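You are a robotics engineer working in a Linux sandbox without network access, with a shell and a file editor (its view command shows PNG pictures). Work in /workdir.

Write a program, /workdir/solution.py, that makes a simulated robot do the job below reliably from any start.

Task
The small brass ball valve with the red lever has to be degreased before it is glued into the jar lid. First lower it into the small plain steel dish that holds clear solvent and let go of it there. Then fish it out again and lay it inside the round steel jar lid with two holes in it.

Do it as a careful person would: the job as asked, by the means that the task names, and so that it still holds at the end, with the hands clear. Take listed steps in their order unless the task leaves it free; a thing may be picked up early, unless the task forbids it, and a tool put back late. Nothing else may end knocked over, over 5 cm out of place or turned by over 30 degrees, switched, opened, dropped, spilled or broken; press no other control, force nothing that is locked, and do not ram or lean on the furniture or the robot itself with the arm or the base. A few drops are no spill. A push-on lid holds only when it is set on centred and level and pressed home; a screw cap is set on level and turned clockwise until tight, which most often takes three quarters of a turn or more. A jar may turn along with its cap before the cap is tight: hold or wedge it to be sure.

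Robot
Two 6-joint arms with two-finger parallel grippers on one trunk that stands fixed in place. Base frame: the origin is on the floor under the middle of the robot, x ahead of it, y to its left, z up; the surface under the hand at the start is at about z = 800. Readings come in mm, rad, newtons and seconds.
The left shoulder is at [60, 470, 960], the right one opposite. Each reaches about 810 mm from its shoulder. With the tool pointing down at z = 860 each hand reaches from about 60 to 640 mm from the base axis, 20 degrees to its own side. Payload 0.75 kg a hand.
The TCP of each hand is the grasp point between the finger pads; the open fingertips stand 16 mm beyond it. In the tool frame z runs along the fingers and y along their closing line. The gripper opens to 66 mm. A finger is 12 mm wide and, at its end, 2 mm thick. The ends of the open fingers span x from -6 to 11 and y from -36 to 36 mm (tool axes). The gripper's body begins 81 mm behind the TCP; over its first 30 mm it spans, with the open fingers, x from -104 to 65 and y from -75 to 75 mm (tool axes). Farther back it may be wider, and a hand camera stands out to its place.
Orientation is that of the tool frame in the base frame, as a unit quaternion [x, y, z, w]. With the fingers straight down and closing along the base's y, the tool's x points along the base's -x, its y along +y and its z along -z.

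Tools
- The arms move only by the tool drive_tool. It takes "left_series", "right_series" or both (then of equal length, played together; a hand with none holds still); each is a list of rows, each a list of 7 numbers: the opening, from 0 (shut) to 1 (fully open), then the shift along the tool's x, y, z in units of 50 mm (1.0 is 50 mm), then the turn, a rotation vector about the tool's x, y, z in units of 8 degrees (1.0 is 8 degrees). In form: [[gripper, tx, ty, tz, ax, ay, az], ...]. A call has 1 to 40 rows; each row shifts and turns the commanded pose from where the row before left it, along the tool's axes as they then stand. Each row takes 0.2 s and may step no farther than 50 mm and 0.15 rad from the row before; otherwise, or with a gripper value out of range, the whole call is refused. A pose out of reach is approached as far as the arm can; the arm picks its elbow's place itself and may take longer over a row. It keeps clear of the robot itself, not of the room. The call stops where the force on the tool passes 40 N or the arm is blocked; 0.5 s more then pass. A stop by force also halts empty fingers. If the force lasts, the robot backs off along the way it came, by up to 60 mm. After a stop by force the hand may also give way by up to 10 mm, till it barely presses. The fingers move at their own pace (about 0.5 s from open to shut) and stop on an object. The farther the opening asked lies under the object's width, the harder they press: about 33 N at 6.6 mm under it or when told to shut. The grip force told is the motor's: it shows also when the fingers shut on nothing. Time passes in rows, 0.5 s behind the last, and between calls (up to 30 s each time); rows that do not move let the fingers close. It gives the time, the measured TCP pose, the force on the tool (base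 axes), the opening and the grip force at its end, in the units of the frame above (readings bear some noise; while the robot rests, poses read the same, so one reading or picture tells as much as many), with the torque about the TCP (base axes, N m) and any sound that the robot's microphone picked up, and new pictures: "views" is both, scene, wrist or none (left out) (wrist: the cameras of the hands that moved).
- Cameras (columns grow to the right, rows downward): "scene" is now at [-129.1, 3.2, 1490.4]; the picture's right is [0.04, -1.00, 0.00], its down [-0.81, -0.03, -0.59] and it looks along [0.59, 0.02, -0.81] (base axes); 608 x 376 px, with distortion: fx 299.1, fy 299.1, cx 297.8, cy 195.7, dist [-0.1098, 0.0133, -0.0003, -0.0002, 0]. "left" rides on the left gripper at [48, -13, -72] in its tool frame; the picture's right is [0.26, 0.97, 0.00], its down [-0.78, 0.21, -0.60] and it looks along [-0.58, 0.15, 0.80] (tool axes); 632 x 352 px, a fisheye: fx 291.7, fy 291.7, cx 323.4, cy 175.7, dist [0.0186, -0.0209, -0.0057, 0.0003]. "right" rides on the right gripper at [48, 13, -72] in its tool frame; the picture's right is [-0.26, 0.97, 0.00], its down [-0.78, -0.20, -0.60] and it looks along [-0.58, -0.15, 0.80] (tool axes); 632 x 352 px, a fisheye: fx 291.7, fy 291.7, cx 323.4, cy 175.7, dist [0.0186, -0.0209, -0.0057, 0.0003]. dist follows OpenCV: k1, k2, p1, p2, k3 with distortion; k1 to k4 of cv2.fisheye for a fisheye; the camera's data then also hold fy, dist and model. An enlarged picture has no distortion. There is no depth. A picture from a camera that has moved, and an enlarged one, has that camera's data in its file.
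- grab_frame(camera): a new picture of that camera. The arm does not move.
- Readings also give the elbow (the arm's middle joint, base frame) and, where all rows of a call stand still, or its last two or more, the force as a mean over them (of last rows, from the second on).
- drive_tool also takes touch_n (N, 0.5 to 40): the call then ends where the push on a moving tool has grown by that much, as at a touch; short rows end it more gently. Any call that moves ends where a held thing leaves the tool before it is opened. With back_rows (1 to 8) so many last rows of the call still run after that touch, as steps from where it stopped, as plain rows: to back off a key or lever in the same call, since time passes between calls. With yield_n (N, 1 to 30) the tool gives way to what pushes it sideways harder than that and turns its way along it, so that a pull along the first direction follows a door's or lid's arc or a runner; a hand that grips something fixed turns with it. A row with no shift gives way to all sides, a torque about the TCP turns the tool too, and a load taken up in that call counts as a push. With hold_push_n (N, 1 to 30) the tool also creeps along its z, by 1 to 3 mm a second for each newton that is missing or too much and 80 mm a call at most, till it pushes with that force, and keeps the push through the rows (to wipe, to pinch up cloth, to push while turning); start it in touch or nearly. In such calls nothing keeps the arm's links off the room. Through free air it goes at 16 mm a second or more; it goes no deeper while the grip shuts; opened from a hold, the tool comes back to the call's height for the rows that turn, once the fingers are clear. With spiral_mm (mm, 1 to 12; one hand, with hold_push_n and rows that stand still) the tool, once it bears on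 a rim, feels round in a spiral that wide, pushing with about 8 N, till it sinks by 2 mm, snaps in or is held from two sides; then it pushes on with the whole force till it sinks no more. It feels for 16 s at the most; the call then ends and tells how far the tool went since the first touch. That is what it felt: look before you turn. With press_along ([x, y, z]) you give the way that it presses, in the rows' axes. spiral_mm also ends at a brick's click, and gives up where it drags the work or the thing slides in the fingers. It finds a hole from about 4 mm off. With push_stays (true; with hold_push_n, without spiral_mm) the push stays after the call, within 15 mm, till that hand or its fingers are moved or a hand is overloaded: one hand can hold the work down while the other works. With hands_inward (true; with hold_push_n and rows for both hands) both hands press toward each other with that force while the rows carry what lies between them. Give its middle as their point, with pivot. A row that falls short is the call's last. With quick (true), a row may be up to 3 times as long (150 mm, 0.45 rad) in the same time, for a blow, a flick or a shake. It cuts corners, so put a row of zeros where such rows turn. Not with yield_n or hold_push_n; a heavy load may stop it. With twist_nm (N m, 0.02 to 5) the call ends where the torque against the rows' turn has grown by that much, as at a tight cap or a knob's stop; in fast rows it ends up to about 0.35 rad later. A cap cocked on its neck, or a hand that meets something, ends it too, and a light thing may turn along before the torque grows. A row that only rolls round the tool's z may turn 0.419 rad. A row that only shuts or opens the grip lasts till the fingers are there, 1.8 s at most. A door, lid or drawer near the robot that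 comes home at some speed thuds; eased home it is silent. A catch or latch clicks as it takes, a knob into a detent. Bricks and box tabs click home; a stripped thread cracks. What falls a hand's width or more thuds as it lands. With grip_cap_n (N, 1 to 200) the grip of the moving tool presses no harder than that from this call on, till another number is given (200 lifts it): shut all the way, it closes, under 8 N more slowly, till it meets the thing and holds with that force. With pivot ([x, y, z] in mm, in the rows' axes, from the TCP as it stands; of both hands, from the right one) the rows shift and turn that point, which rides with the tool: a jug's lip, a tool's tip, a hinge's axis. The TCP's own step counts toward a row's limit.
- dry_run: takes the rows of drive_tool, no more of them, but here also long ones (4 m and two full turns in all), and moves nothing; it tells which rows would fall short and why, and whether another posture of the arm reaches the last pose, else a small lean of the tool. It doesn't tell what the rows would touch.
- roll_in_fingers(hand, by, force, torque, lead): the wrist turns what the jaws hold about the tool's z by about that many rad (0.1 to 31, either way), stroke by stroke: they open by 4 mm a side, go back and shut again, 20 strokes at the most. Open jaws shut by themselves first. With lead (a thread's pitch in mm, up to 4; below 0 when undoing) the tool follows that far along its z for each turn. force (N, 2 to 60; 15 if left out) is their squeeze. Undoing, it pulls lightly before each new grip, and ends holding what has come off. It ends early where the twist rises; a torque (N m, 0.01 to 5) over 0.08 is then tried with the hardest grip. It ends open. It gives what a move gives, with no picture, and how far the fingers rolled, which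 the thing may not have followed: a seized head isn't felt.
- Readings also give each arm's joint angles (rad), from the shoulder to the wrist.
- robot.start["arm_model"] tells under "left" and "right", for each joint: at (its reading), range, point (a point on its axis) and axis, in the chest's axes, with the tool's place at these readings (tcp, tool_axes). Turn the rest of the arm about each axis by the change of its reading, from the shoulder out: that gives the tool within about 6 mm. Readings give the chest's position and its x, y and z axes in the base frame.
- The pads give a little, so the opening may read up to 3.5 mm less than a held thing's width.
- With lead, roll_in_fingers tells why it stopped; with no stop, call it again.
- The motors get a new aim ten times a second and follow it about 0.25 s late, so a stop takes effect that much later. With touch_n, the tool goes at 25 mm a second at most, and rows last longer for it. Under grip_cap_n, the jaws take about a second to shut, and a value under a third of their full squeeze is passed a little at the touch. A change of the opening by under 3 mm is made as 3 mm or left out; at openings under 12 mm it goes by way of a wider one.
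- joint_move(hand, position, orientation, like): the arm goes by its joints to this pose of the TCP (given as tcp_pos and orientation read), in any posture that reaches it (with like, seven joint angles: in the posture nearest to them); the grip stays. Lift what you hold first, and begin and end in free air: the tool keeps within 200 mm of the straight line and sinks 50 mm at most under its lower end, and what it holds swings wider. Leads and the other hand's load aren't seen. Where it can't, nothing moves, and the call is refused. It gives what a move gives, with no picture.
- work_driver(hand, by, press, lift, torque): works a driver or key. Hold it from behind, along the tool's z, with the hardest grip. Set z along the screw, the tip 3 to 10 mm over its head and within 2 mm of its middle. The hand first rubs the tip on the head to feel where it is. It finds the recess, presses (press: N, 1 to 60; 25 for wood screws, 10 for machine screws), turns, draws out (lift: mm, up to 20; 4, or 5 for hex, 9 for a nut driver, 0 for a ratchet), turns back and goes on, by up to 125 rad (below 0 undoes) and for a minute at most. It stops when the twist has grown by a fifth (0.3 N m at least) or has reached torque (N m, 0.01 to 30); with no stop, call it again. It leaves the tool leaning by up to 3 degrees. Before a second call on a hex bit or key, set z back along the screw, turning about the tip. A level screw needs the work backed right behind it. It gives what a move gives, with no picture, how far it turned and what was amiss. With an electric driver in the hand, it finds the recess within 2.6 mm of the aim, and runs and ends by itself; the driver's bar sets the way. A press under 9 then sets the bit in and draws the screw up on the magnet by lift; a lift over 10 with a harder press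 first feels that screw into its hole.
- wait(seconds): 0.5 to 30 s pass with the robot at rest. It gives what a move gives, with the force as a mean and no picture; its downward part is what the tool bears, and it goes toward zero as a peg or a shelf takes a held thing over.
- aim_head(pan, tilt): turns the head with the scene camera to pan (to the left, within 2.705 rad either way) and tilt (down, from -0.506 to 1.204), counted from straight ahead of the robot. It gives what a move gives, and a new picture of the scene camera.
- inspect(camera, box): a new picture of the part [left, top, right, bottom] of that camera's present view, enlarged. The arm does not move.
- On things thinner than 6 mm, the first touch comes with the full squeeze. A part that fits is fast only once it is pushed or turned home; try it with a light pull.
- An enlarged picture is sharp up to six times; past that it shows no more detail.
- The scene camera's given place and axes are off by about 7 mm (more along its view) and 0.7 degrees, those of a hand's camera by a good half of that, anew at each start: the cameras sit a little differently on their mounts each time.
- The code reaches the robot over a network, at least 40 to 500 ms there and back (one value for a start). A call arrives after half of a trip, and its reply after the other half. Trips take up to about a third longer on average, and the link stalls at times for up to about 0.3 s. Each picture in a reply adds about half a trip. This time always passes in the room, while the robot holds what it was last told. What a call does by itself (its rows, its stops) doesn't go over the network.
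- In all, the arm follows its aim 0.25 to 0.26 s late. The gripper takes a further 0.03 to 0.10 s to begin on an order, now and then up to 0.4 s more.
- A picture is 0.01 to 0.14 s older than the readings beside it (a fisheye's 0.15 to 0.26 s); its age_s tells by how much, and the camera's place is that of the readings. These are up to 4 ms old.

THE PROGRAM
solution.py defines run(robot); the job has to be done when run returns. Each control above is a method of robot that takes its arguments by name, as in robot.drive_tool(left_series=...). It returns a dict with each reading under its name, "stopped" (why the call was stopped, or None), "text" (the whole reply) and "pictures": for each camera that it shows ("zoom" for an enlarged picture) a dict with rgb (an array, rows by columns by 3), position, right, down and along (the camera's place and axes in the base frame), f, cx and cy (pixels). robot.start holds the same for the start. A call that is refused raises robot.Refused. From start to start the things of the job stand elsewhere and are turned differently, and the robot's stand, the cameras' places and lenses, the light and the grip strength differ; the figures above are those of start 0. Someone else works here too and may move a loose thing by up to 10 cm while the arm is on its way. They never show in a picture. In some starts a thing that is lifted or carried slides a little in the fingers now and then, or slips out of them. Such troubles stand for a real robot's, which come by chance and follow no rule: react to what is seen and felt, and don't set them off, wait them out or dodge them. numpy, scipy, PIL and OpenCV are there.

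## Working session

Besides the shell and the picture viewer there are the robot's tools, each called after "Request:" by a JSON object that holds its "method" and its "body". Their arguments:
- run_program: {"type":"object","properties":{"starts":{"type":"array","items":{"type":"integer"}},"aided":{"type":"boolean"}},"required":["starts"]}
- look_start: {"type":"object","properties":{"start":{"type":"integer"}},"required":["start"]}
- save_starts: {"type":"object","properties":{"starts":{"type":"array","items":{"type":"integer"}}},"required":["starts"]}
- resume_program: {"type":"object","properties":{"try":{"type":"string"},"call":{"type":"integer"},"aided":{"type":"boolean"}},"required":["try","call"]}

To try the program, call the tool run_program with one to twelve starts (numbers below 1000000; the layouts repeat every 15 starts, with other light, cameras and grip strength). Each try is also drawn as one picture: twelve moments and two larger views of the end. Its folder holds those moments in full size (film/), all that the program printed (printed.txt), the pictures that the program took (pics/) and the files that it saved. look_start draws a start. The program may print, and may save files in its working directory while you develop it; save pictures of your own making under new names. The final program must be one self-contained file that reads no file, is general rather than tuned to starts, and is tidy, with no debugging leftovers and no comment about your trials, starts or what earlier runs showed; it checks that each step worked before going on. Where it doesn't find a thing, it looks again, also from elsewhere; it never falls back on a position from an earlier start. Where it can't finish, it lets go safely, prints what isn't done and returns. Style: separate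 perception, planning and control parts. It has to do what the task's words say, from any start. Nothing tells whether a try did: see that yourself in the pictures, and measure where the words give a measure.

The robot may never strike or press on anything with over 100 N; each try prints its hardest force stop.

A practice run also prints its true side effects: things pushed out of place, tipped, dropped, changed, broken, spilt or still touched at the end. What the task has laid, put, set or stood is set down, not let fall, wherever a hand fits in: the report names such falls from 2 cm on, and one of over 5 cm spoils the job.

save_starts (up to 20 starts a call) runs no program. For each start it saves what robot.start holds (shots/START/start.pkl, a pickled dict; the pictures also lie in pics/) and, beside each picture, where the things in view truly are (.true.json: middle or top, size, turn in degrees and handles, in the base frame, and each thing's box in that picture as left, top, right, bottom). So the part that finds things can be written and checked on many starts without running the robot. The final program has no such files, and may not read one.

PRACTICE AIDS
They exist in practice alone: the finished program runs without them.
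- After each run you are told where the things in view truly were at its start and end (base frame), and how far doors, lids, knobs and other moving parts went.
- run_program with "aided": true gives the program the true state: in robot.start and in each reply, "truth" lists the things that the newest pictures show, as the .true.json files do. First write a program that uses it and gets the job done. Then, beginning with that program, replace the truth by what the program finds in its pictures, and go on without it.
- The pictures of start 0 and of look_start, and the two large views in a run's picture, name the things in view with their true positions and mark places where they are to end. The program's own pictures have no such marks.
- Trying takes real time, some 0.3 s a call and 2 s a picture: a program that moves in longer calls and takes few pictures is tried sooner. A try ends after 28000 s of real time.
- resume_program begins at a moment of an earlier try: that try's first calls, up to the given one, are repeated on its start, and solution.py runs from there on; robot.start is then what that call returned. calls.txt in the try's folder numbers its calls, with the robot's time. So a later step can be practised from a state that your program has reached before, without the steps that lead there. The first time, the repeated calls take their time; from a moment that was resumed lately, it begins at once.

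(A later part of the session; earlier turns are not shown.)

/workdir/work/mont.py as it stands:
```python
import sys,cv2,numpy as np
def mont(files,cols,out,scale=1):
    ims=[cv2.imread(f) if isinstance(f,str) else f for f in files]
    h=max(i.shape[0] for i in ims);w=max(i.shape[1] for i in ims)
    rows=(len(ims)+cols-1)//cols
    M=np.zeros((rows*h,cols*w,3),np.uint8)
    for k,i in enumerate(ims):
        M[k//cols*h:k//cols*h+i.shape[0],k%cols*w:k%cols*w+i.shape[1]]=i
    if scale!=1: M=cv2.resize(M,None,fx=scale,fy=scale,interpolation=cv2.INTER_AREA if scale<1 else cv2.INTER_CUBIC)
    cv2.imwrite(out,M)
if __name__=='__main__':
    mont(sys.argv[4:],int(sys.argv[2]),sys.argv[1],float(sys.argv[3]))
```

Request:
{"method": "run_program", "body": {"starts": [12,13,14]}}

```text
start 12: the program ran to its end; ended at 10 s after 6 calls; force stops 0; side effects: none; picture: runs/005_start12/film.png
truly, at the start (base frame, mm): 
truly, at the end (base frame, mm): 
6
left_tcp_pos: [301.4, 290.6, 1120.6]
left_orientation: [0.0, 1.0, 0.002, -0.003]
left_force: [-2.9, 2.4, -2.5]
left_mean force: [-2.31, 2.39, -2.55]
left_wrist_torque: [-0.14, -0.06, -0.02]
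left_finger_gap: 66.0
left_grip_force: 0.1
left_joint angles: [0.639, -0.173, 0.0, 1.56, 0.002, 1.761, 0.639]
left_elbow: [66.1, 466.0, 1265.9]
right_tcp_pos: [348.2, -61.2, 1017.6]
right_orientation: [-0.001, 1.0, -0.005, -0.005]
right_force: [0.8, 1.2, 1.4]
right_mean force: [0.25, 1.46, 0.74]
right_wrist_torque: [-0.07, -0.1, -0.03]
right_finger_gap: 66.0
right_grip_force: 0.0
right_joint angles: [0.956, 0.538, 0.0, 0.934, 0.003, 1.686, 0.953]
right_elbow: [178.1, -303.1, 1186.9]
left joints allow a turn about the tool's z of: [3.665, -2.269]
chest position: [0.1, -0.2, 960.0]
chest axes: [[1.0, 0.0, 0.0], [0.0, 1.0, 0.0], [0.0, 0.0, 1.0]]
head pan, tilt: [0.351, 0.794]
clock: 6.9
left_tcp_pos: [300.0, 518.3, 1100.8]
left_orientation: [-0.002, 1.0, -0.004, -0.003]
left_force: [6.3, -0.2, 5.8]
left_wrist_torque: [0.01, 0.4, 0.05]
left_finger_gap: 66.0
left_grip_force: 0.0
left_joint angles: [-0.204, -0.365, 0.0, 1.805, 0.007, 1.709, -0.202]
left_elbow: [10.1, 460.1, 1261.8]
right_tcp_pos: [299.2, -522.2, 1091.8]
right_orientation: [0.002, 1.0, 0.011, -0.004]
right_force: [0.4, 1.3, -8.6]
right_wrist_torque: [-0.22, -0.41, -0.08]
right_finger_gap: 66.0
right_grip_force: 0.0
right_joint angles: [-0.23, -0.363, 0.0, 1.834, 0.017, 1.684, -0.225]
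right_elbow: [10.0, -457.9, 1261.9]
left joints allow a turn about the tool's z of: [2.793, -3.142]
right joints allow a turn about the tool's z of: [3.142, -2.793]
chest position: [0.1, -0.2, 960.0]
chest axes: [[1.0, 0.0, 0.0], [0.0, 1.0, 0.0], [0.0, 0.0, 1.0]]
head pan, tilt: [0.351, 0.794]
clock: 8.5
left_tcp_pos: [299.8, 518.4, 1100.5]
left_orientation: [-0.002, 1.0, -0.004, -0.003]
left_force: [5.9, -0.9, 6.0]
left_wrist_torque: [0.02, 0.39, 0.07]
left_finger_gap: 66.0
left_grip_force: 0.0
left_joint angles: [-0.206, -0.365, 0.0, 1.806, 0.007, 1.709, -0.202]
left_elbow: [10.1, 460.1, 1261.8]
right_tcp_pos: [299.0, -523.0, 1093.1]
right_orientation: [0.001, 1.0, 0.012, -0.003]
right_force: [1.7, 0.9, -5.6]
right_wrist_torque: [-0.17, -0.37, -0.03]
right_finger_gap: 66.0
right_grip_force: 0.0
right_joint angles: [-0.236, -0.363, 0.0, 1.829, 0.021, 1.689, -0.232]
right_elbow: [10.0, -457.9, 1261.9]
chest position: [0.1, -0.2, 960.0]
chest axes: [[1.0, 0.0, 0.0], [0.0, 1.0, 0.0], [0.0, 0.0, 1.0]]
head pan, tilt: [0.152, 0.85]

start 13: the program ran to its end; ended at 7 s after 6 calls; force stops 0; side effects: none; picture: runs/005_start13/film.png
truly, at the start (base frame, mm): 
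truly, at the end (base frame, mm): 
ock: 1.9
left_tcp_pos: [284.4, 211.4, 1142.0]
left_orientation: [0.001, 1.0, 0.003, -0.003]
left_force: [-3.0, 1.8, -4.5]
left_mean force: [-3.11, 2.56, -4.1]
left_wrist_torque: [-0.05, -0.18, 0.08]
left_finger_gap: 65.9
left_grip_force: 0.0
left_joint angles: [0.855, -0.014, 0.0, 1.311, 0.002, 1.854, 0.853]
left_elbow: [96.0, 428.2, 1261.0]
right_tcp_pos: [351.1, -46.3, 1017.4]
right_orientation: [-0.001, 1.0, -0.006, -0.003]
right_force: [3.8, 4.0, 2.7]
right_mean force: [3.62, 4.52, 3.33]
right_wrist_torque: [-0.12, 0.17, 0.02]
right_finger_gap: 65.9
right_grip_force: 0.1
right_joint angles: [0.969, 0.609, 0.0, 0.812, -0.002, 1.737, 0.967]
right_elbow: [184.8, -287.9, 1172.1]
left joints allow a turn about the tool's z of: [3.84, -2.094]
chest position: [0.0, -0.1, 960.0]
chest axes: [[1.0, 0.0, 0.0], [0.0, 1.0, 0.0], [0.0, 0.0, 1.0]]
head pan, tilt: [0.454, 0.871]
clock: 5.7
left_tcp_pos: [299.2, 519.7, 1102.3]
left_orientation: [0.0, 1.0, -0.003, 0.003]
left_force: [2.8, -0.6, 7.5]
left_wrist_torque: [0.06, 0.37, 0.04]
left_finger_gap: 65.9
left_grip_force: 0.1
left_joint angles: [-0.211, -0.372, 0.0, 1.806, 0.007, 1.705, -0.211]
left_elbow: [8.2, 458.8, 1260.8]
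right_tcp_pos: [298.6, -521.3, 1092.5]
right_orientation: [0.001, 1.0, 0.011, -0.009]
right_force: [1.5, 0.6, -7.3]
right_wrist_torque: [-0.15, -0.45, -0.05]
right_finger_gap: 65.9
right_grip_force: 0.1
right_joint angles: [-0.227, -0.36, 0.0, 1.829, 0.017, 1.695, -0.223]
right_elbow: [11.1, -459.0, 1262.0]
left joints allow a turn about the tool's z of: [2.793, -3.142]
right joints allow a turn about the tool's z of: [3.142, -2.793]
chest position: [0.0, -0.1, 960.0]
chest axes: [[1.0, 0.0, 0.0], [0.0, 1.0, 0.0], [0.0, 0.0, 1.0]]
head pan, tilt: [0.454, 0.871]
clock: 6.9
left_tcp_pos: [298.7, 521.0, 1101.7]
left_orientation: [-0.002, 1.0, -0.004, 0.003]
left_force: [2.2, -0.9, 7.1]
left_wrist_torque: [0.03, 0.35, 0.04]
left_finger_gap: 65.9
left_grip_force: 0.0
left_joint angles: [-0.218, -0.372, 0.0, 1.808, 0.009, 1.703, -0.215]
left_elbow: [8.0, 458.0, 1260.9]
right_tcp_pos: [298.4, -522.6, 1093.2]
right_orientation: [0.002, 1.0, 0.011, -0.009]
right_force: [2.3, 0.5, -6.6]
right_wrist_torque: [-0.19, -0.42, -0.05]
right_finger_gap: 65.9
right_grip_force: 0.1
right_joint angles: [-0.232, -0.36, 0.0, 1.827, 0.019, 1.696, -0.229]
right_elbow: [11.1, -458.1, 1262.2]
chest position: [0.0, -0.1, 960.0]
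chest axes: [[1.0, 0.0, 0.0], [0.0, 1.0, 0.0], [0.0, 0.0, 1.0]]
head pan, tilt: [0.152, 0.85]

start 14: the program ran to its end; ended at 7 s after 6 calls; force stops 0; side effects: none; picture: runs/005_start14/film.png
truly, at the start (base frame, mm): 
truly, at the end (base frame, mm): 

left_tcp_pos: [412.1, 421.7, 1094.6]
left_orientation: [0.001, 1.0, 0.003, -0.005]
left_force: [-2.7, 1.7, -2.3]
left_mean force: [-3.44, 0.91, -2.66]
left_wrist_torque: [-0.1, -0.05, 0.0]
left_finger_gap: 66.0
left_grip_force: 0.0
left_joint angles: [0.138, 0.002, 0.0, 1.456, -0.003, 1.698, 0.134]
left_elbow: [119.0, 462.1, 1260.0]
right_tcp_pos: [288.8, -23.7, 1038.1]
right_orientation: [-0.001, 1.0, -0.006, -0.004]
right_force: [8.4, 15.8, 9.4]
right_mean force: [8.9, 16.71, 9.58]
right_wrist_torque: [-0.33, 0.27, 0.0]
right_finger_gap: 66.0
right_grip_force: 0.0
right_joint angles: [1.096, 0.559, 0.0, 0.829, 0.002, 1.77, 1.094]
right_elbow: [156.1, -283.9, 1183.1]
left joints allow a turn about the tool's z of: [3.142, -2.793]
chest position: [-0.0, -0.2, 960.0]
chest axes: [[1.0, 0.0, 0.0], [0.0, 1.0, 0.0], [0.0, 0.0, 1.0]]
head pan, tilt: [0.045, 0.871]
clock: 5.8
left_tcp_pos: [303.6, 520.2, 1099.6]
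left_orientation: [-0.003, 1.0, -0.004, -0.001]
left_force: [12.0, 1.7, 6.6]
left_wrist_torque: [0.19, -0.28, 0.04]
left_finger_gap: 66.0
left_grip_force: 0.1
left_joint angles: [-0.209, -0.354, 0.0, 1.801, 0.009, 1.698, -0.204]
left_elbow: [12.9, 459.9, 1262.0]
right_tcp_pos: [295.3, -520.7, 1096.3]
right_orientation: [0.001, 1.0, 0.011, -0.003]
right_force: [-4.9, 2.0, -11.4]
right_wrist_torque: [-0.18, -0.42, 0.0]
right_finger_gap: 66.0
right_grip_force: 0.0
right_joint angles: [-0.23, -0.377, 0.0, 1.831, 0.021, 1.7, -0.225]
right_elbow: [6.8, -457.9, 1260.9]
left joints allow a turn about the tool's z of: [2.793, -3.142]
right joints allow a turn about the tool's z of: [3.142, -2.793]
chest position: [-0.0, -0.2, 960.0]
chest axes: [[1.0, 0.0, 0.0], [0.0, 1.0, 0.0], [0.0, 0.0, 1.0]]
head pan, tilt: [0.045, 0.871]
clock: 6.9
left_tcp_pos: [302.9, 520.6, 1099.1]
left_orientation: [-0.003, 1.0, -0.005, -0.001]
left_force: [10.5, 1.2, 6.9]
left_wrist_torque: [0.12, -0.28, 0.06]
left_finger_gap: 66.0
left_grip_force: 0.0
left_joint angles: [-0.213, -0.356, 0.0, 1.803, 0.009, 1.7, -0.206]
left_elbow: [11.9, 460.0, 1261.9]
right_tcp_pos: [295.2, -522.0, 1096.7]
right_orientation: [0.002, 1.0, 0.012, -0.003]
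right_force: [-4.9, 2.5, -10.0]
right_wrist_torque: [-0.19, -0.37, -0.04]
right_finger_gap: 66.0
right_grip_force: 0.0
right_joint angles: [-0.236, -0.377, 0.0, 1.829, 0.021, 1.702, -0.229]
right_elbow: [7.0, -457.0, 1261.0]
chest position: [-0.0, -0.2, 960.0]
chest axes: [[1.0, 0.0, 0.0], [0.0, 1.0, 0.0], [0.0, 0.0, 1.0]]
head pan, tilt: [0.148, 0.85]
```

```bash
cd /workdir && ls runs/004_start0/pics; python3 work/mont.py work/m1.png 4 0.7 $(for s in 0 1 2 3 4 5 6 7 8 9 10 11; do ls runs/004_start$s/pics/*zoom.png | head -1; done) $(for s in 12 13 14; do ls runs/005_start$s/pics/*zoom.png | head -1; done)
```

```text
000_left.json
000_left.png
000_right.json
000_right.png
000_scene.json
000_scene.png
005_scene.json
005_scene.png
006_zoom.json
006_zoom.png
007_zoom.json
007_zoom.png
```

View /workdir/work/m1.png

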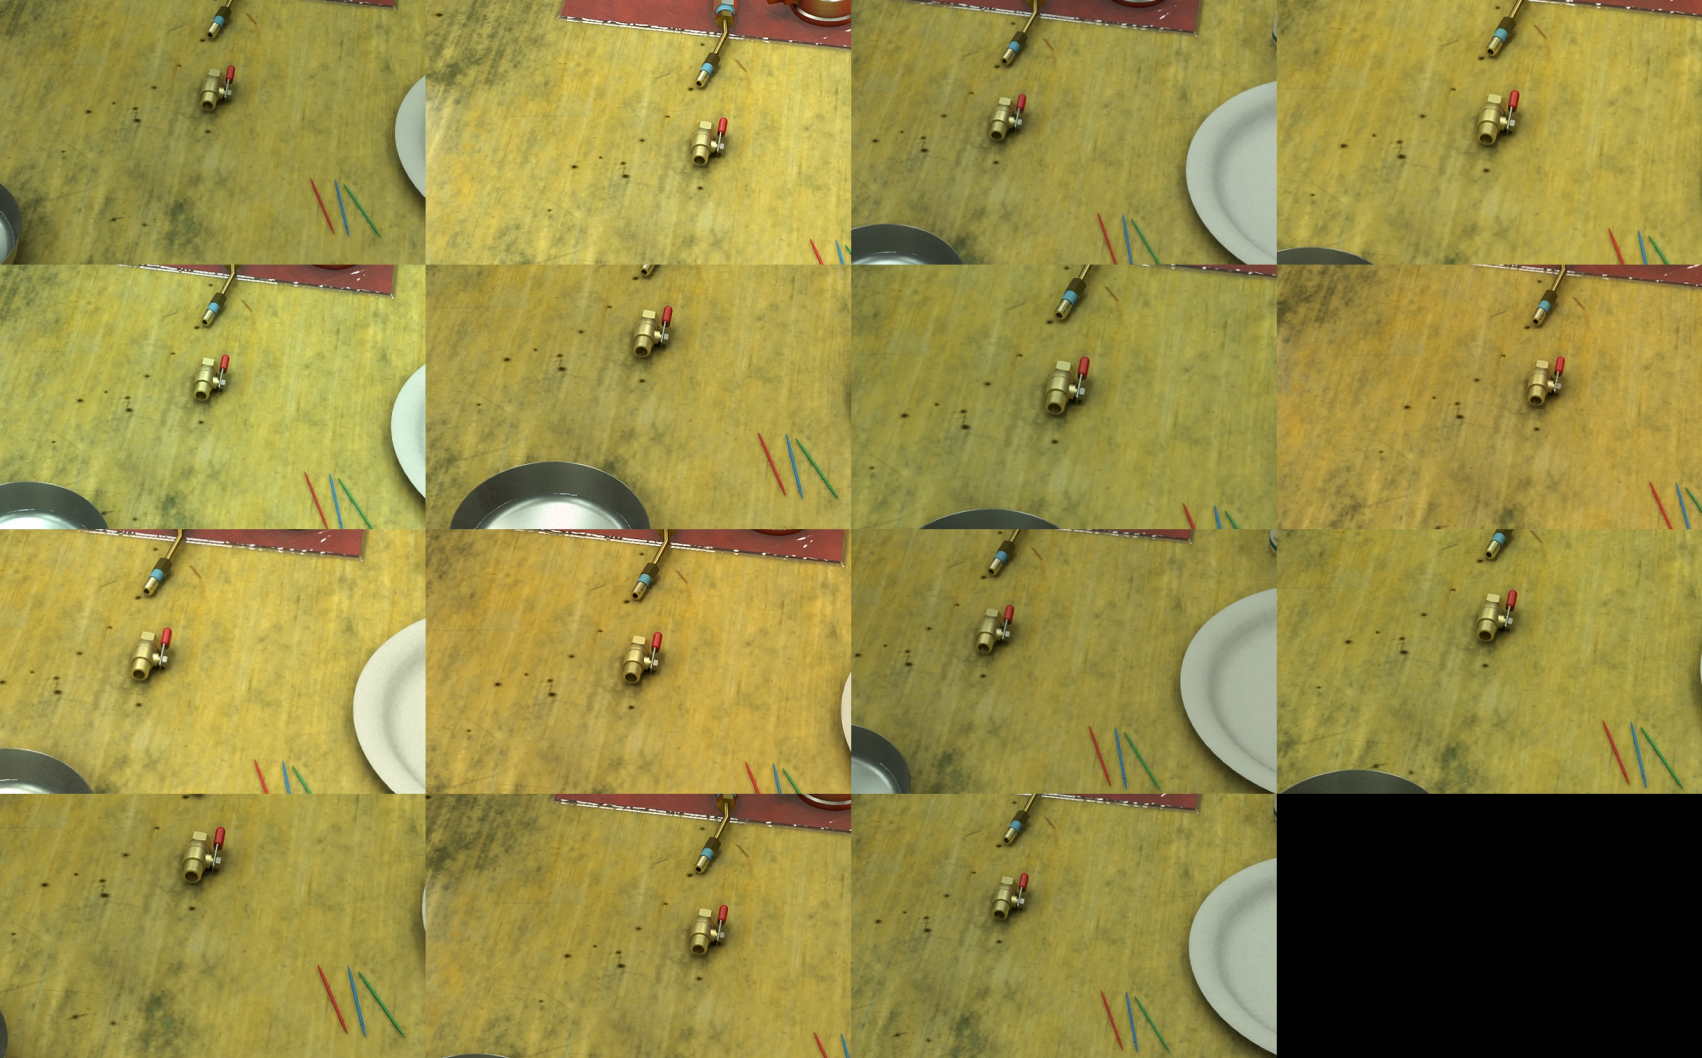

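```bash
cd /workdir && cat > work/explore_lib.py <<'E'
import numpy as np, pickle
from scipy.spatial.transform import Rotation as Rot
np.set_printoptions(precision=1,suppress=True)
def pose(r,h): return np.array(r[h+'_tcp_pos']),Rot.from_quat(r[h+'_orientation'])
def rows(p0,R0,p1,R1,g,step=30,ang=0.12,n=None):
    rv=(R0.inv()*R1).as_rotvec()
    n=n or max(1,int(np.ceil(max(np.linalg.norm(p1-p0)/step,np.linalg.norm(rv)/ang))))
    out=[]
    for i in range(n):
        R=R0*Rot.from_rotvec(rv*i/n)
        out.append([g,*(R.inv().apply((p1-p0)/n)/50),*(rv/n/np.radians(8))])
    return [[float(x) for x in r] for r in out]
DOWN=Rot.from_quat([0,1,0,0])
def ori(yaw,tilt): return Rot.from_euler('z',yaw,degrees=True)*Rot.from_euler('y',-tilt,degrees=True)*DOWN
def px(p,P):
    d=np.array(P)-p['position']; c=np.array([d@p['right'],d@p['down'],d@p['along']]); return np.array([p['cx'],p['cy']])+p['f']*c[:2]/c[2]
LOG=[]
def log(tag,r,**k):
    LOG.append(dict(tag=tag,r=dict(r),**k)); return r
def save(): pickle.dump(LOG,open('log.pkl','wb'))
E
cat work/explore_lib.py > solution.py; cat >> solution.py <<'E'
def run(robot):
    r=log('start',robot.start)
    pl,Rl=pose(r,'left');pr,Rr=pose(r,'right')
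    tl=np.array([300,520,1100.]);tr=np.array([300,-520,1100.])
    r=robot.drive_tool(left_series=rows(pl,Rl,tl,DOWN,1,n=16),right_series=rows(pr,Rr,tr,DOWN,1,n=16))
    r=log('head',robot.aim_head(pan=0.15,tilt=0.85))
    p=r['pictures']['scene']
    for P,w in (([620,120,800],52),([480,200,800],60),([480,20,800],60),([320,230,800],70),([320,0,800],70)):
        u,v=px(p,P)
        log('szoom',robot.inspect(camera='scene',box=[int(u-w),int(v-w*.618),int(u+w),int(v+w*.618)]))
    c=[tl,DOWN]
    def go(P,R,g=1,pic=True,zoom=False,tag='w'):
        P=np.array(P,float)
        r=robot.drive_tool(left_series=rows(*c,P,R,g)+[[g,0,0,0,0,0,0]]*3,views='wrist' if pic else 'none'); c[:]=P,R
        q,Q=pose(r,'left')
        print(P,q-P,np.degrees((Q*R.inv()).as_rotvec()),r['left_force'],r['left_finger_gap'],r['stopped'])
        log(tag,r,cmd=(P,R.as_quat()))
        if zoom: log('wzoom',robot.inspect(camera='left',box=[200,80,440,214]))
        return r
    go([480,160,950],ori(0,0),zoom=True)
    go([480,160,950],ori(0,0),pic=False)
    go([480,160,950],ori(0,0),pic=False)
    go([560,120,900],ori(0,15),zoom=True)
    go([590,110,900],ori(0,30),zoom=True)
    go([600,110,860],ori(0,30),zoom=True)
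    go([600,110,860],ori(0,30),g=0.5,zoom=True)
    go([600,110,860],ori(0,30),g=0.,zoom=True)
    go([500,160,930],ori(0,10))
    go([340,250,900],ori(0,0),zoom=True)
    go([340,250,880],ori(0,25),zoom=True)
    go([300,0,900],ori(-50,10),zoom=True)
    log('scene',robot.grab_frame(camera='scene'))
    save()
E
```

```text
(no output)
```

Request:
{"method": "run_program", "body": {"starts": [0,1,2]}}

```text
start 0: the program ran to its end; ended at 41 s after 29 calls; force stops 0; side effects: none; picture: runs/006_start0/film.png
truly, at the start (base frame, mm): 
truly, at the end (base frame, mm): brass ball valve middle [677.0, 121.0, 808.0], turned -90.0 degrees; steel solvent dish middle [462.0, 304.0, 816.0], turned -178.0 degrees; steel jar lid middle [332.0, 4.0, 815.0], turned -90.0 degrees; blue toothpick middle [560.0, -1.0, 801.0], turned 14.0 degrees; red toothpick middle [560.0, 15.0, 801.0], turned 22.0 degrees; green toothpick middle [560.0, -17.0, 801.0], turned 31.0 degrees; paper plate middle [645.0, -165.0, 810.0], turned -90.0 degrees; red valve lever middle [689.0, 108.0, 813.0], turned to 24.0 degrees (shut 90.0, open 0.0)
truly, parts that move: red valve lever turns from 90 (shut) to 0 (open) degrees: 24 at the start, 24 to 24 on the way, 24 at the end
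[480. 160. 950.] [ 1.3  0.6 -0.7] [0.  0.1 0.1] [-18.8, 15.6, -5.1] 65.9 None
[480. 160. 950.] [ 1.4  0.3 -0.5] [-0.1  0.1  0.1] [-15.8, 12.2, -4.6] 65.9 None
[480. 160. 950.] [ 1.5  0.1 -0.4] [-0.1  0.1  0.1] [-13.8, 11.3, -2.4] 65.9 None
[560. 120. 900.] [-2.6  2.6 -2.3] [0.3 0.9 0.3] [-22.0, 18.2, -1.6] 65.9 None
[590. 110. 900.] [ -1.4   2.7 -17.8] [1.3 1.6 0.1] [20.7, -16.3, -1.3] 65.9 None
[600. 110. 860.] [-3.2 -0.1 -0.4] [0.2 0.8 0.1] [-19.5, 15.9, 1.9] 65.9 None
[600. 110. 860.] [-1.  -0.7  0.2] [ 0.1  0.1 -0.1] [0.3, -1.2, 2.9] 33.0 None
[600. 110. 860.] [-1.4 -0.9 -3.8] [ 0.2  0.5 -0.2] [1.5, -0.8, 1.6] 0.0 None
[500. 160. 930.] [ -1.   -1.5 -17.5] [1.  1.3 0.1] [15.7, -13.7, -2.3] 65.9 None
[340. 250. 900.] [ 0.3 -0.3 -7. ] [0.8 0.7 0.2] [12.5, -9.1, -1.0] 65.9 None
[340. 250. 880.] [-0.1  1.1 -2.6] [0.8 0.6 0.3] [8.0, -7.4, -2.6] 65.9 None
[300.   0. 900.] [ 1.7  4.1 -0.6] [ 0.2 -0.2  0.5] [-7.7, 18.1, -1.9] 65.9 None

start 1: the program ran to its end; ended at 34 s after 29 calls; force stops 0; side effects: none; picture: runs/006_start1/film.png
truly, at the start (base frame, mm): 
truly, at the end (base frame, mm): 
truly, parts that move: red valve lever turns from 90 (shut) to 0 (open) degrees: 24 at the start, 24 to 24 on the way, 24 at the end
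[480. 160. 950.] [0.3 0.8 1.2] [-0.5  0.1  0.1] [-17.6, 13.6, -5.5] 66.0 None
[480. 160. 950.] [0.4 0.6 1.3] [-0.6  0.1  0. ] [-14.9, 12.5, -4.5] 66.0 None
[480. 160. 950.] [0.5 0.5 1.4] [-0.6  0.1  0. ] [-14.4, 10.7, -3.0] 66.0 None
[560. 120. 900.] [-1.7  1.5  2.4] [-0.3  0.6 -0. ] [-20.3, 15.6, -1.7] 66.0 None
[590. 110. 900.] [ -0.5  -0.7 -10.5] [ 0.4  1.2 -0. ] [14.3, -11.4, 1.9] 66.0 None
[600. 110. 860.] [-2.  -1.   2.1] [-0.1  0.7 -0.1] [-17.2, 13.6, 1.0] 66.0 None
[600. 110. 860.] [-0.1 -0.5  1.9] [-0.2  0.2  0.3] [-18.7, 14.9, 1.1] 33.0 None
[600. 110. 860.] [ 0.1 -0.7  1.9] [-0.2  0.2  0.3] [-7.2, 5.8, 3.5] 0.0 None
[500. 160. 930.] [  1.5  -2.9 -14.1] [ 0.7  1.3 -0.1] [15.7, -13.9, -1.6] 65.8 None
[340. 250. 900.] [ 1.4 -0.5 -4.5] [0.2 0.8 0.5] [11.2, -8.4, -2.0] 65.8 None
[340. 250. 880.] [ 0.8 -0.1 -3.5] [0.7 0.8 0.4] [8.6, -9.9, -2.2] 65.8 None
[300.   0. 900.] [2.2 0.4 3.8] [-0.3 -0.2  0.6] [-7.1, 16.0, -1.4] 65.8 None

start 2: the program ran to its end; ended at 38 s after 29 calls; force stops 0; side effects: none; picture: runs/006_start2/film.png
truly, at the start (base frame, mm): 
truly, at the end (base frame, mm): brass ball valve middle [627.0, 171.0, 808.0], turned -90.0 degrees; steel solvent dish middle [408.0, 220.0, 816.0], turned -109.0 degrees; steel jar lid middle [320.0, -46.0, 815.0], turned -8.0 degrees; green toothpick middle [510.0, 33.0, 801.0], turned 31.0 degrees; blue toothpick middle [510.0, 49.0, 801.0], turned 14.0 degrees; red toothpick middle [510.0, 65.0, 801.0], turned 22.0 degrees; paper plate middle [595.0, -115.0, 810.0], turned -90.0 degrees; red valve lever middle [639.0, 158.0, 813.0], turned to 24.0 degrees (shut 90.0, open 0.0); blue shop towel middle [605.0, -411.0, 811.0], its own corners [[544.0, -352.0, 803.0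], [540.0, -363.0, 808.0], [524.0, -373.0, 810.0], [544.0, -352.0, 818.0]], 29% lying open; hand brush middle [547.0, -743.0, 818.0], turned -86.0 degrees
truly, parts that move: red valve lever turns from 90 (shut) to 0 (open) degrees: 24 at the start, 24 to 24 on the way, 24 at the end
[480. 160. 950.] [2.3 2.  1.6] [ 0.   0.  -0.2] [-20.1, 16.6, -5.3] 66.0 None
[480. 160. 950.] [2.4 1.7 1.8] [ 0.   0.  -0.2] [-17.9, 12.3, -4.9] 66.0 None
[480. 160. 950.] [2.5 1.5 1.9] [ 0.   0.  -0.2] [-15.7, 11.6, -4.0] 66.0 None
[560. 120. 900.] [-1.   2.5  0.7] [0.2 0.5 0.1] [-19.2, 14.8, -0.2] 66.0 None
[590. 110. 900.] [  0.3   2.3 -15.5] [ 1.   1.4 -0.2] [20.1, -15.8, 1.3] 66.0 None
[600. 110. 860.] [-2.  -0.9  0.4] [ 0.2  0.7 -0.2] [-22.5, 17.6, 1.0] 66.0 None
[600. 110. 860.] [-1.6 -0.6  0.8] [ 0.2  0.6 -0.2] [-19.3, 15.5, 1.0] 33.0 None
[600. 110. 860.] [-1.3 -0.7  0.9] [ 0.1  0.5 -0.2] [-7.9, 5.6, 2.6] 0.0 None
[500. 160. 930.] [ -1.7  -0.7 -16.9] [1.1 1.4 0.2] [9.0, -7.5, -4.0] 65.5 None
[340. 250. 900.] [ 0.   1.3 -6.6] [1.  0.8 0.2] [12.8, -8.6, -1.9] 65.5 None
[340. 250. 880.] [ 1.   2.7 -4.9] [1.  0.6 0.2] [9.5, -10.9, -5.4] 65.5 None
[300.   0. 900.] [0.4 5.1 1.4] [ 0.4 -0.3  0.3] [-8.6, 18.9, -1.4] 65.5 None
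```

```bash
cd /workdir && ls runs/006_start2/ runs/006_start2/pics | grep -v json | tr '\n' ' '; P=runs/006_start2/pics; python3 work/mont.py work/m1.png 3 1 $(ls $P/*.png | grep -E "0(08|09|12|13|14|15|16|17|18|19|20|21)_")
```

```text
runs/006_start2/: calls.txt film film.png log.pkl pics printed.txt solution.py  runs/006_start2/pics: 000_left.png 000_right.png 000_scene.png 002_scene.png 003_zoom.png 004_zoom.png 005_zoom.png 006_zoom.png 007_zoom.png 008_left.png 010_zoom.png 013_left.png 015_zoom.png 016_left.png 017_zoom.png 018_left.png 019_zoom.png 020_left.png 022_zoom.png 023_left.png 024_zoom.png 025_left.png 026_left.png 028_zoom.png 029_left.png 030_zoom.png 031_left.png 033_zoom.png 034_scene.png 
```

View /workdir/work/m1.png

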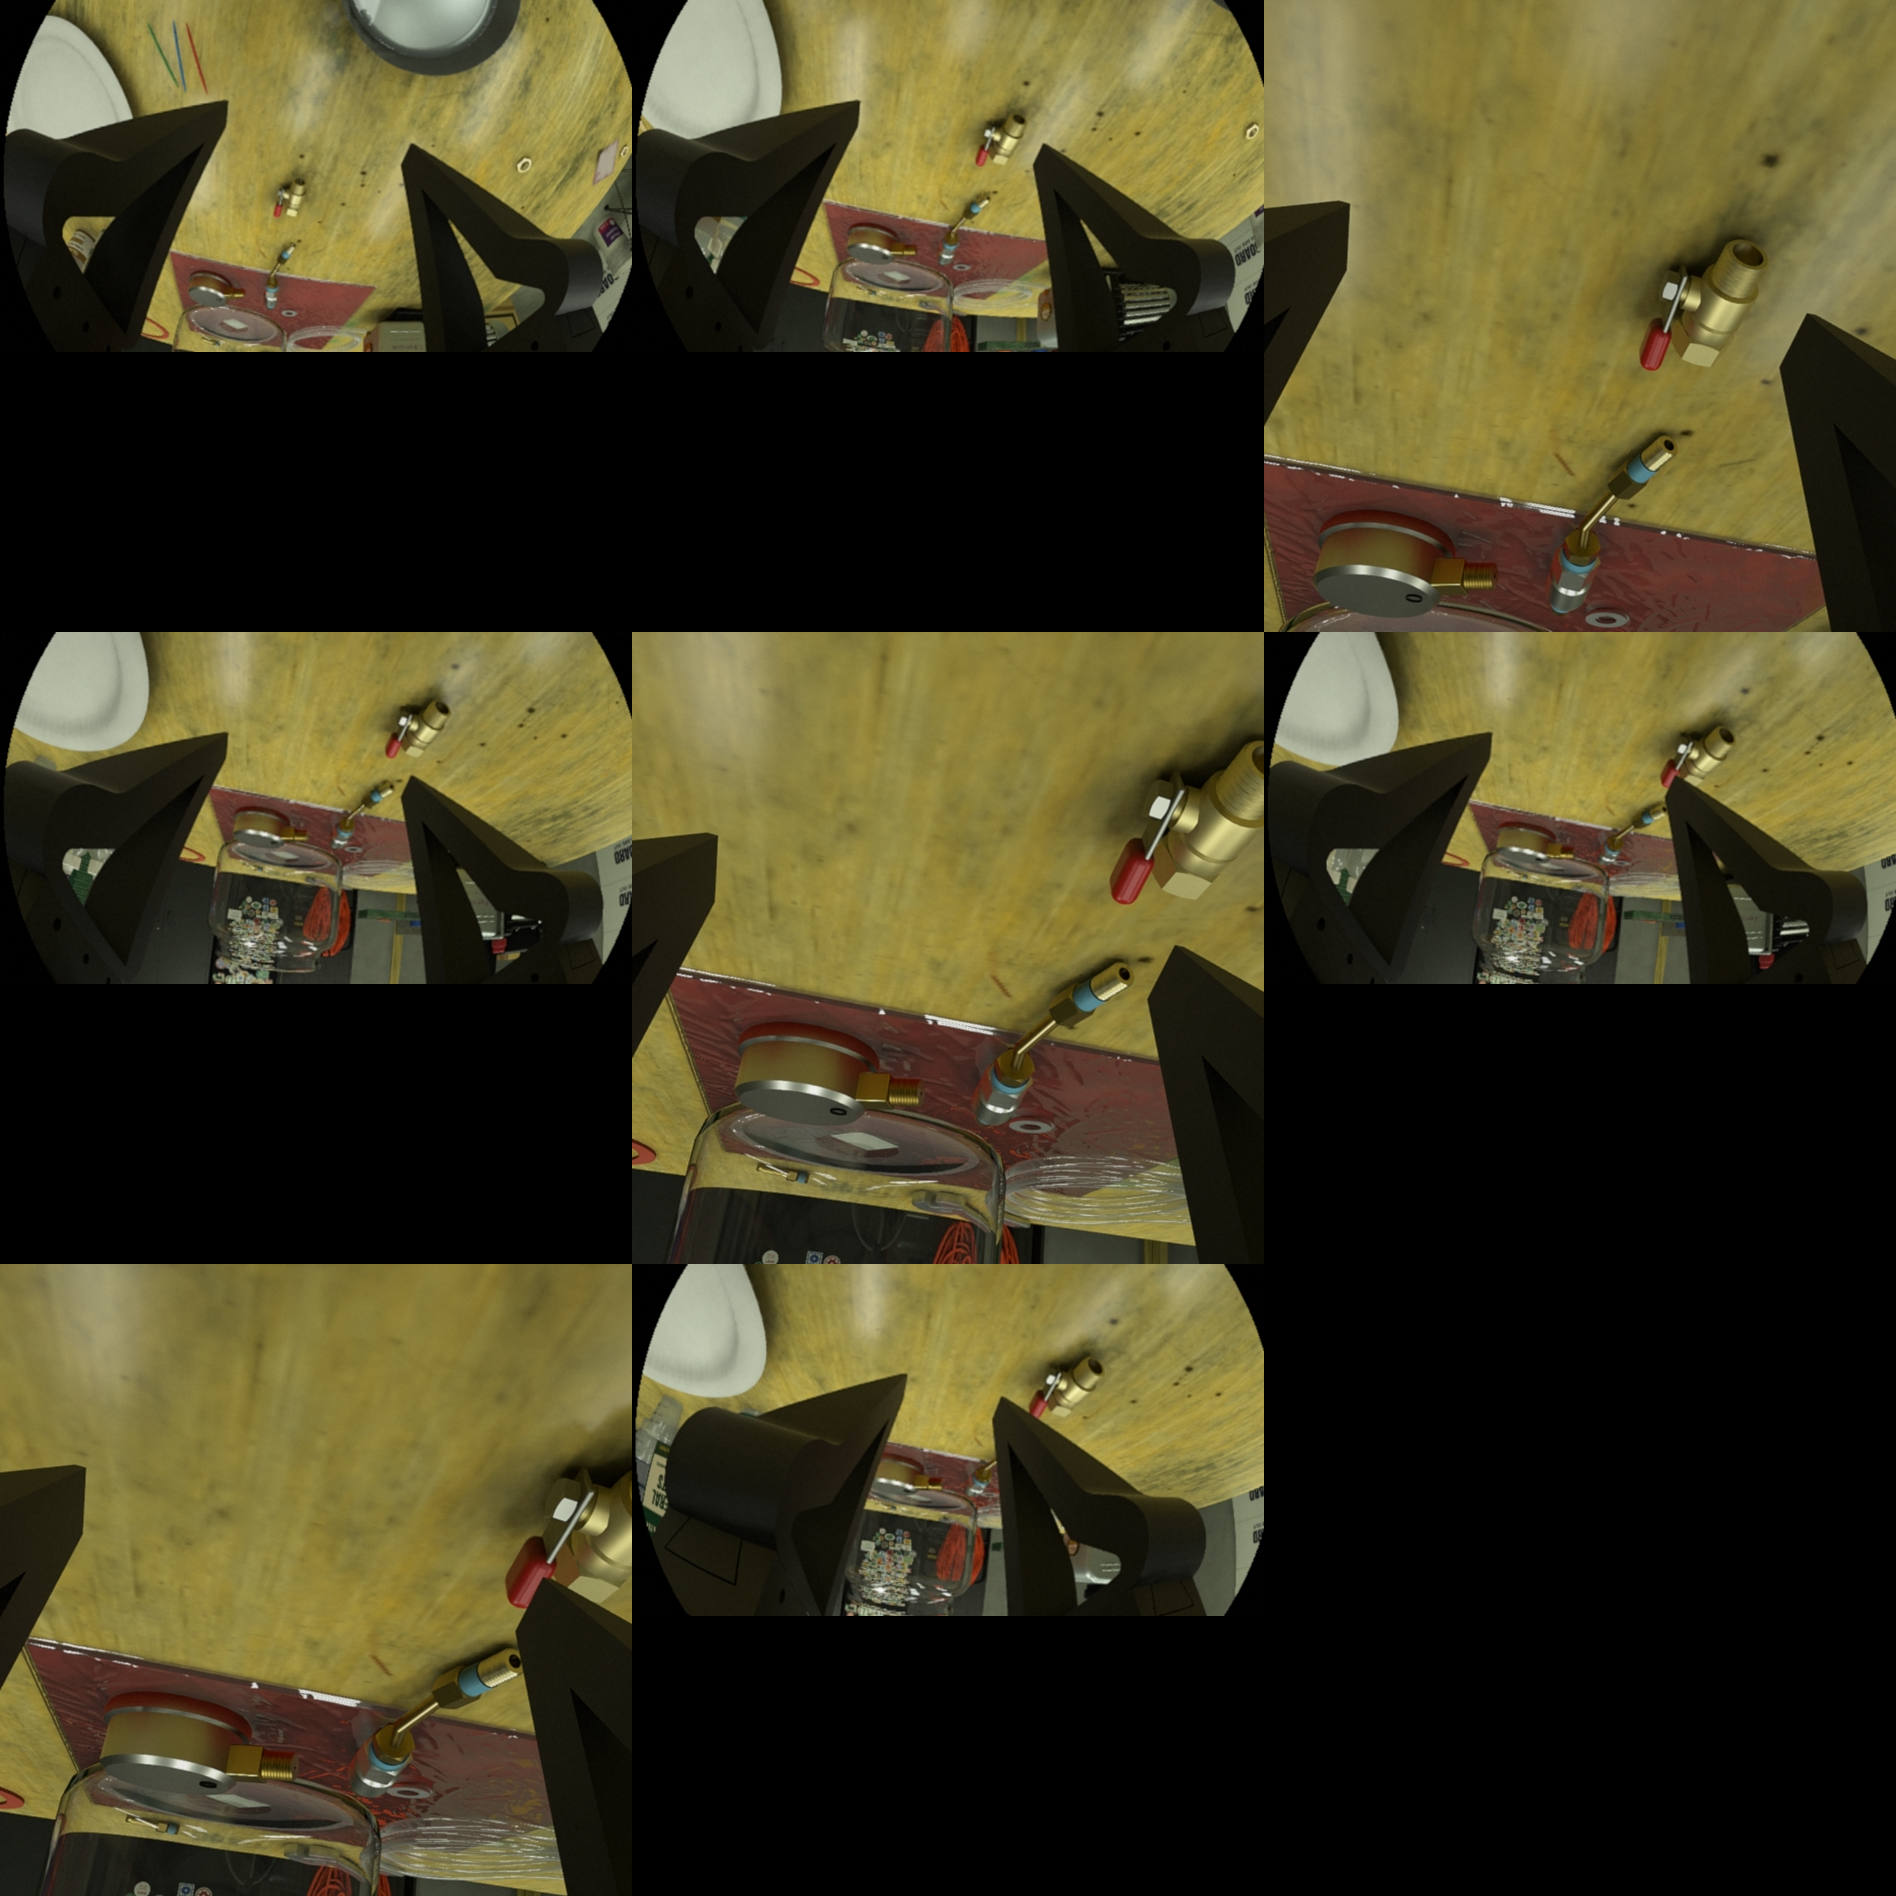

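```bash
cd /workdir && P=runs/006_start2/pics; python3 work/mont.py work/m1.png 3 0.9 $(ls $P/*.png | grep -E "0(06|07|23|26|29|31|34|04|05)_")
```

```text
(no output)
```

View /workdir/work/m1.png

```text
read_image /workdir/work/m1.png failed: ret.returncode=1, ret.stderr=b'convert: the picture is 1706x5688 pixels; each side may be at most 4096\n'
```

```bash
cd /workdir && P=runs/006_start2/pics; python3 work/mont.py work/m1.png 3 1 $P/{006_zoom,007_zoom,023_left,026_left,029_left,031_left,034_scene,004_zoom,005_zoom}.png
```

```text
(no output)
```

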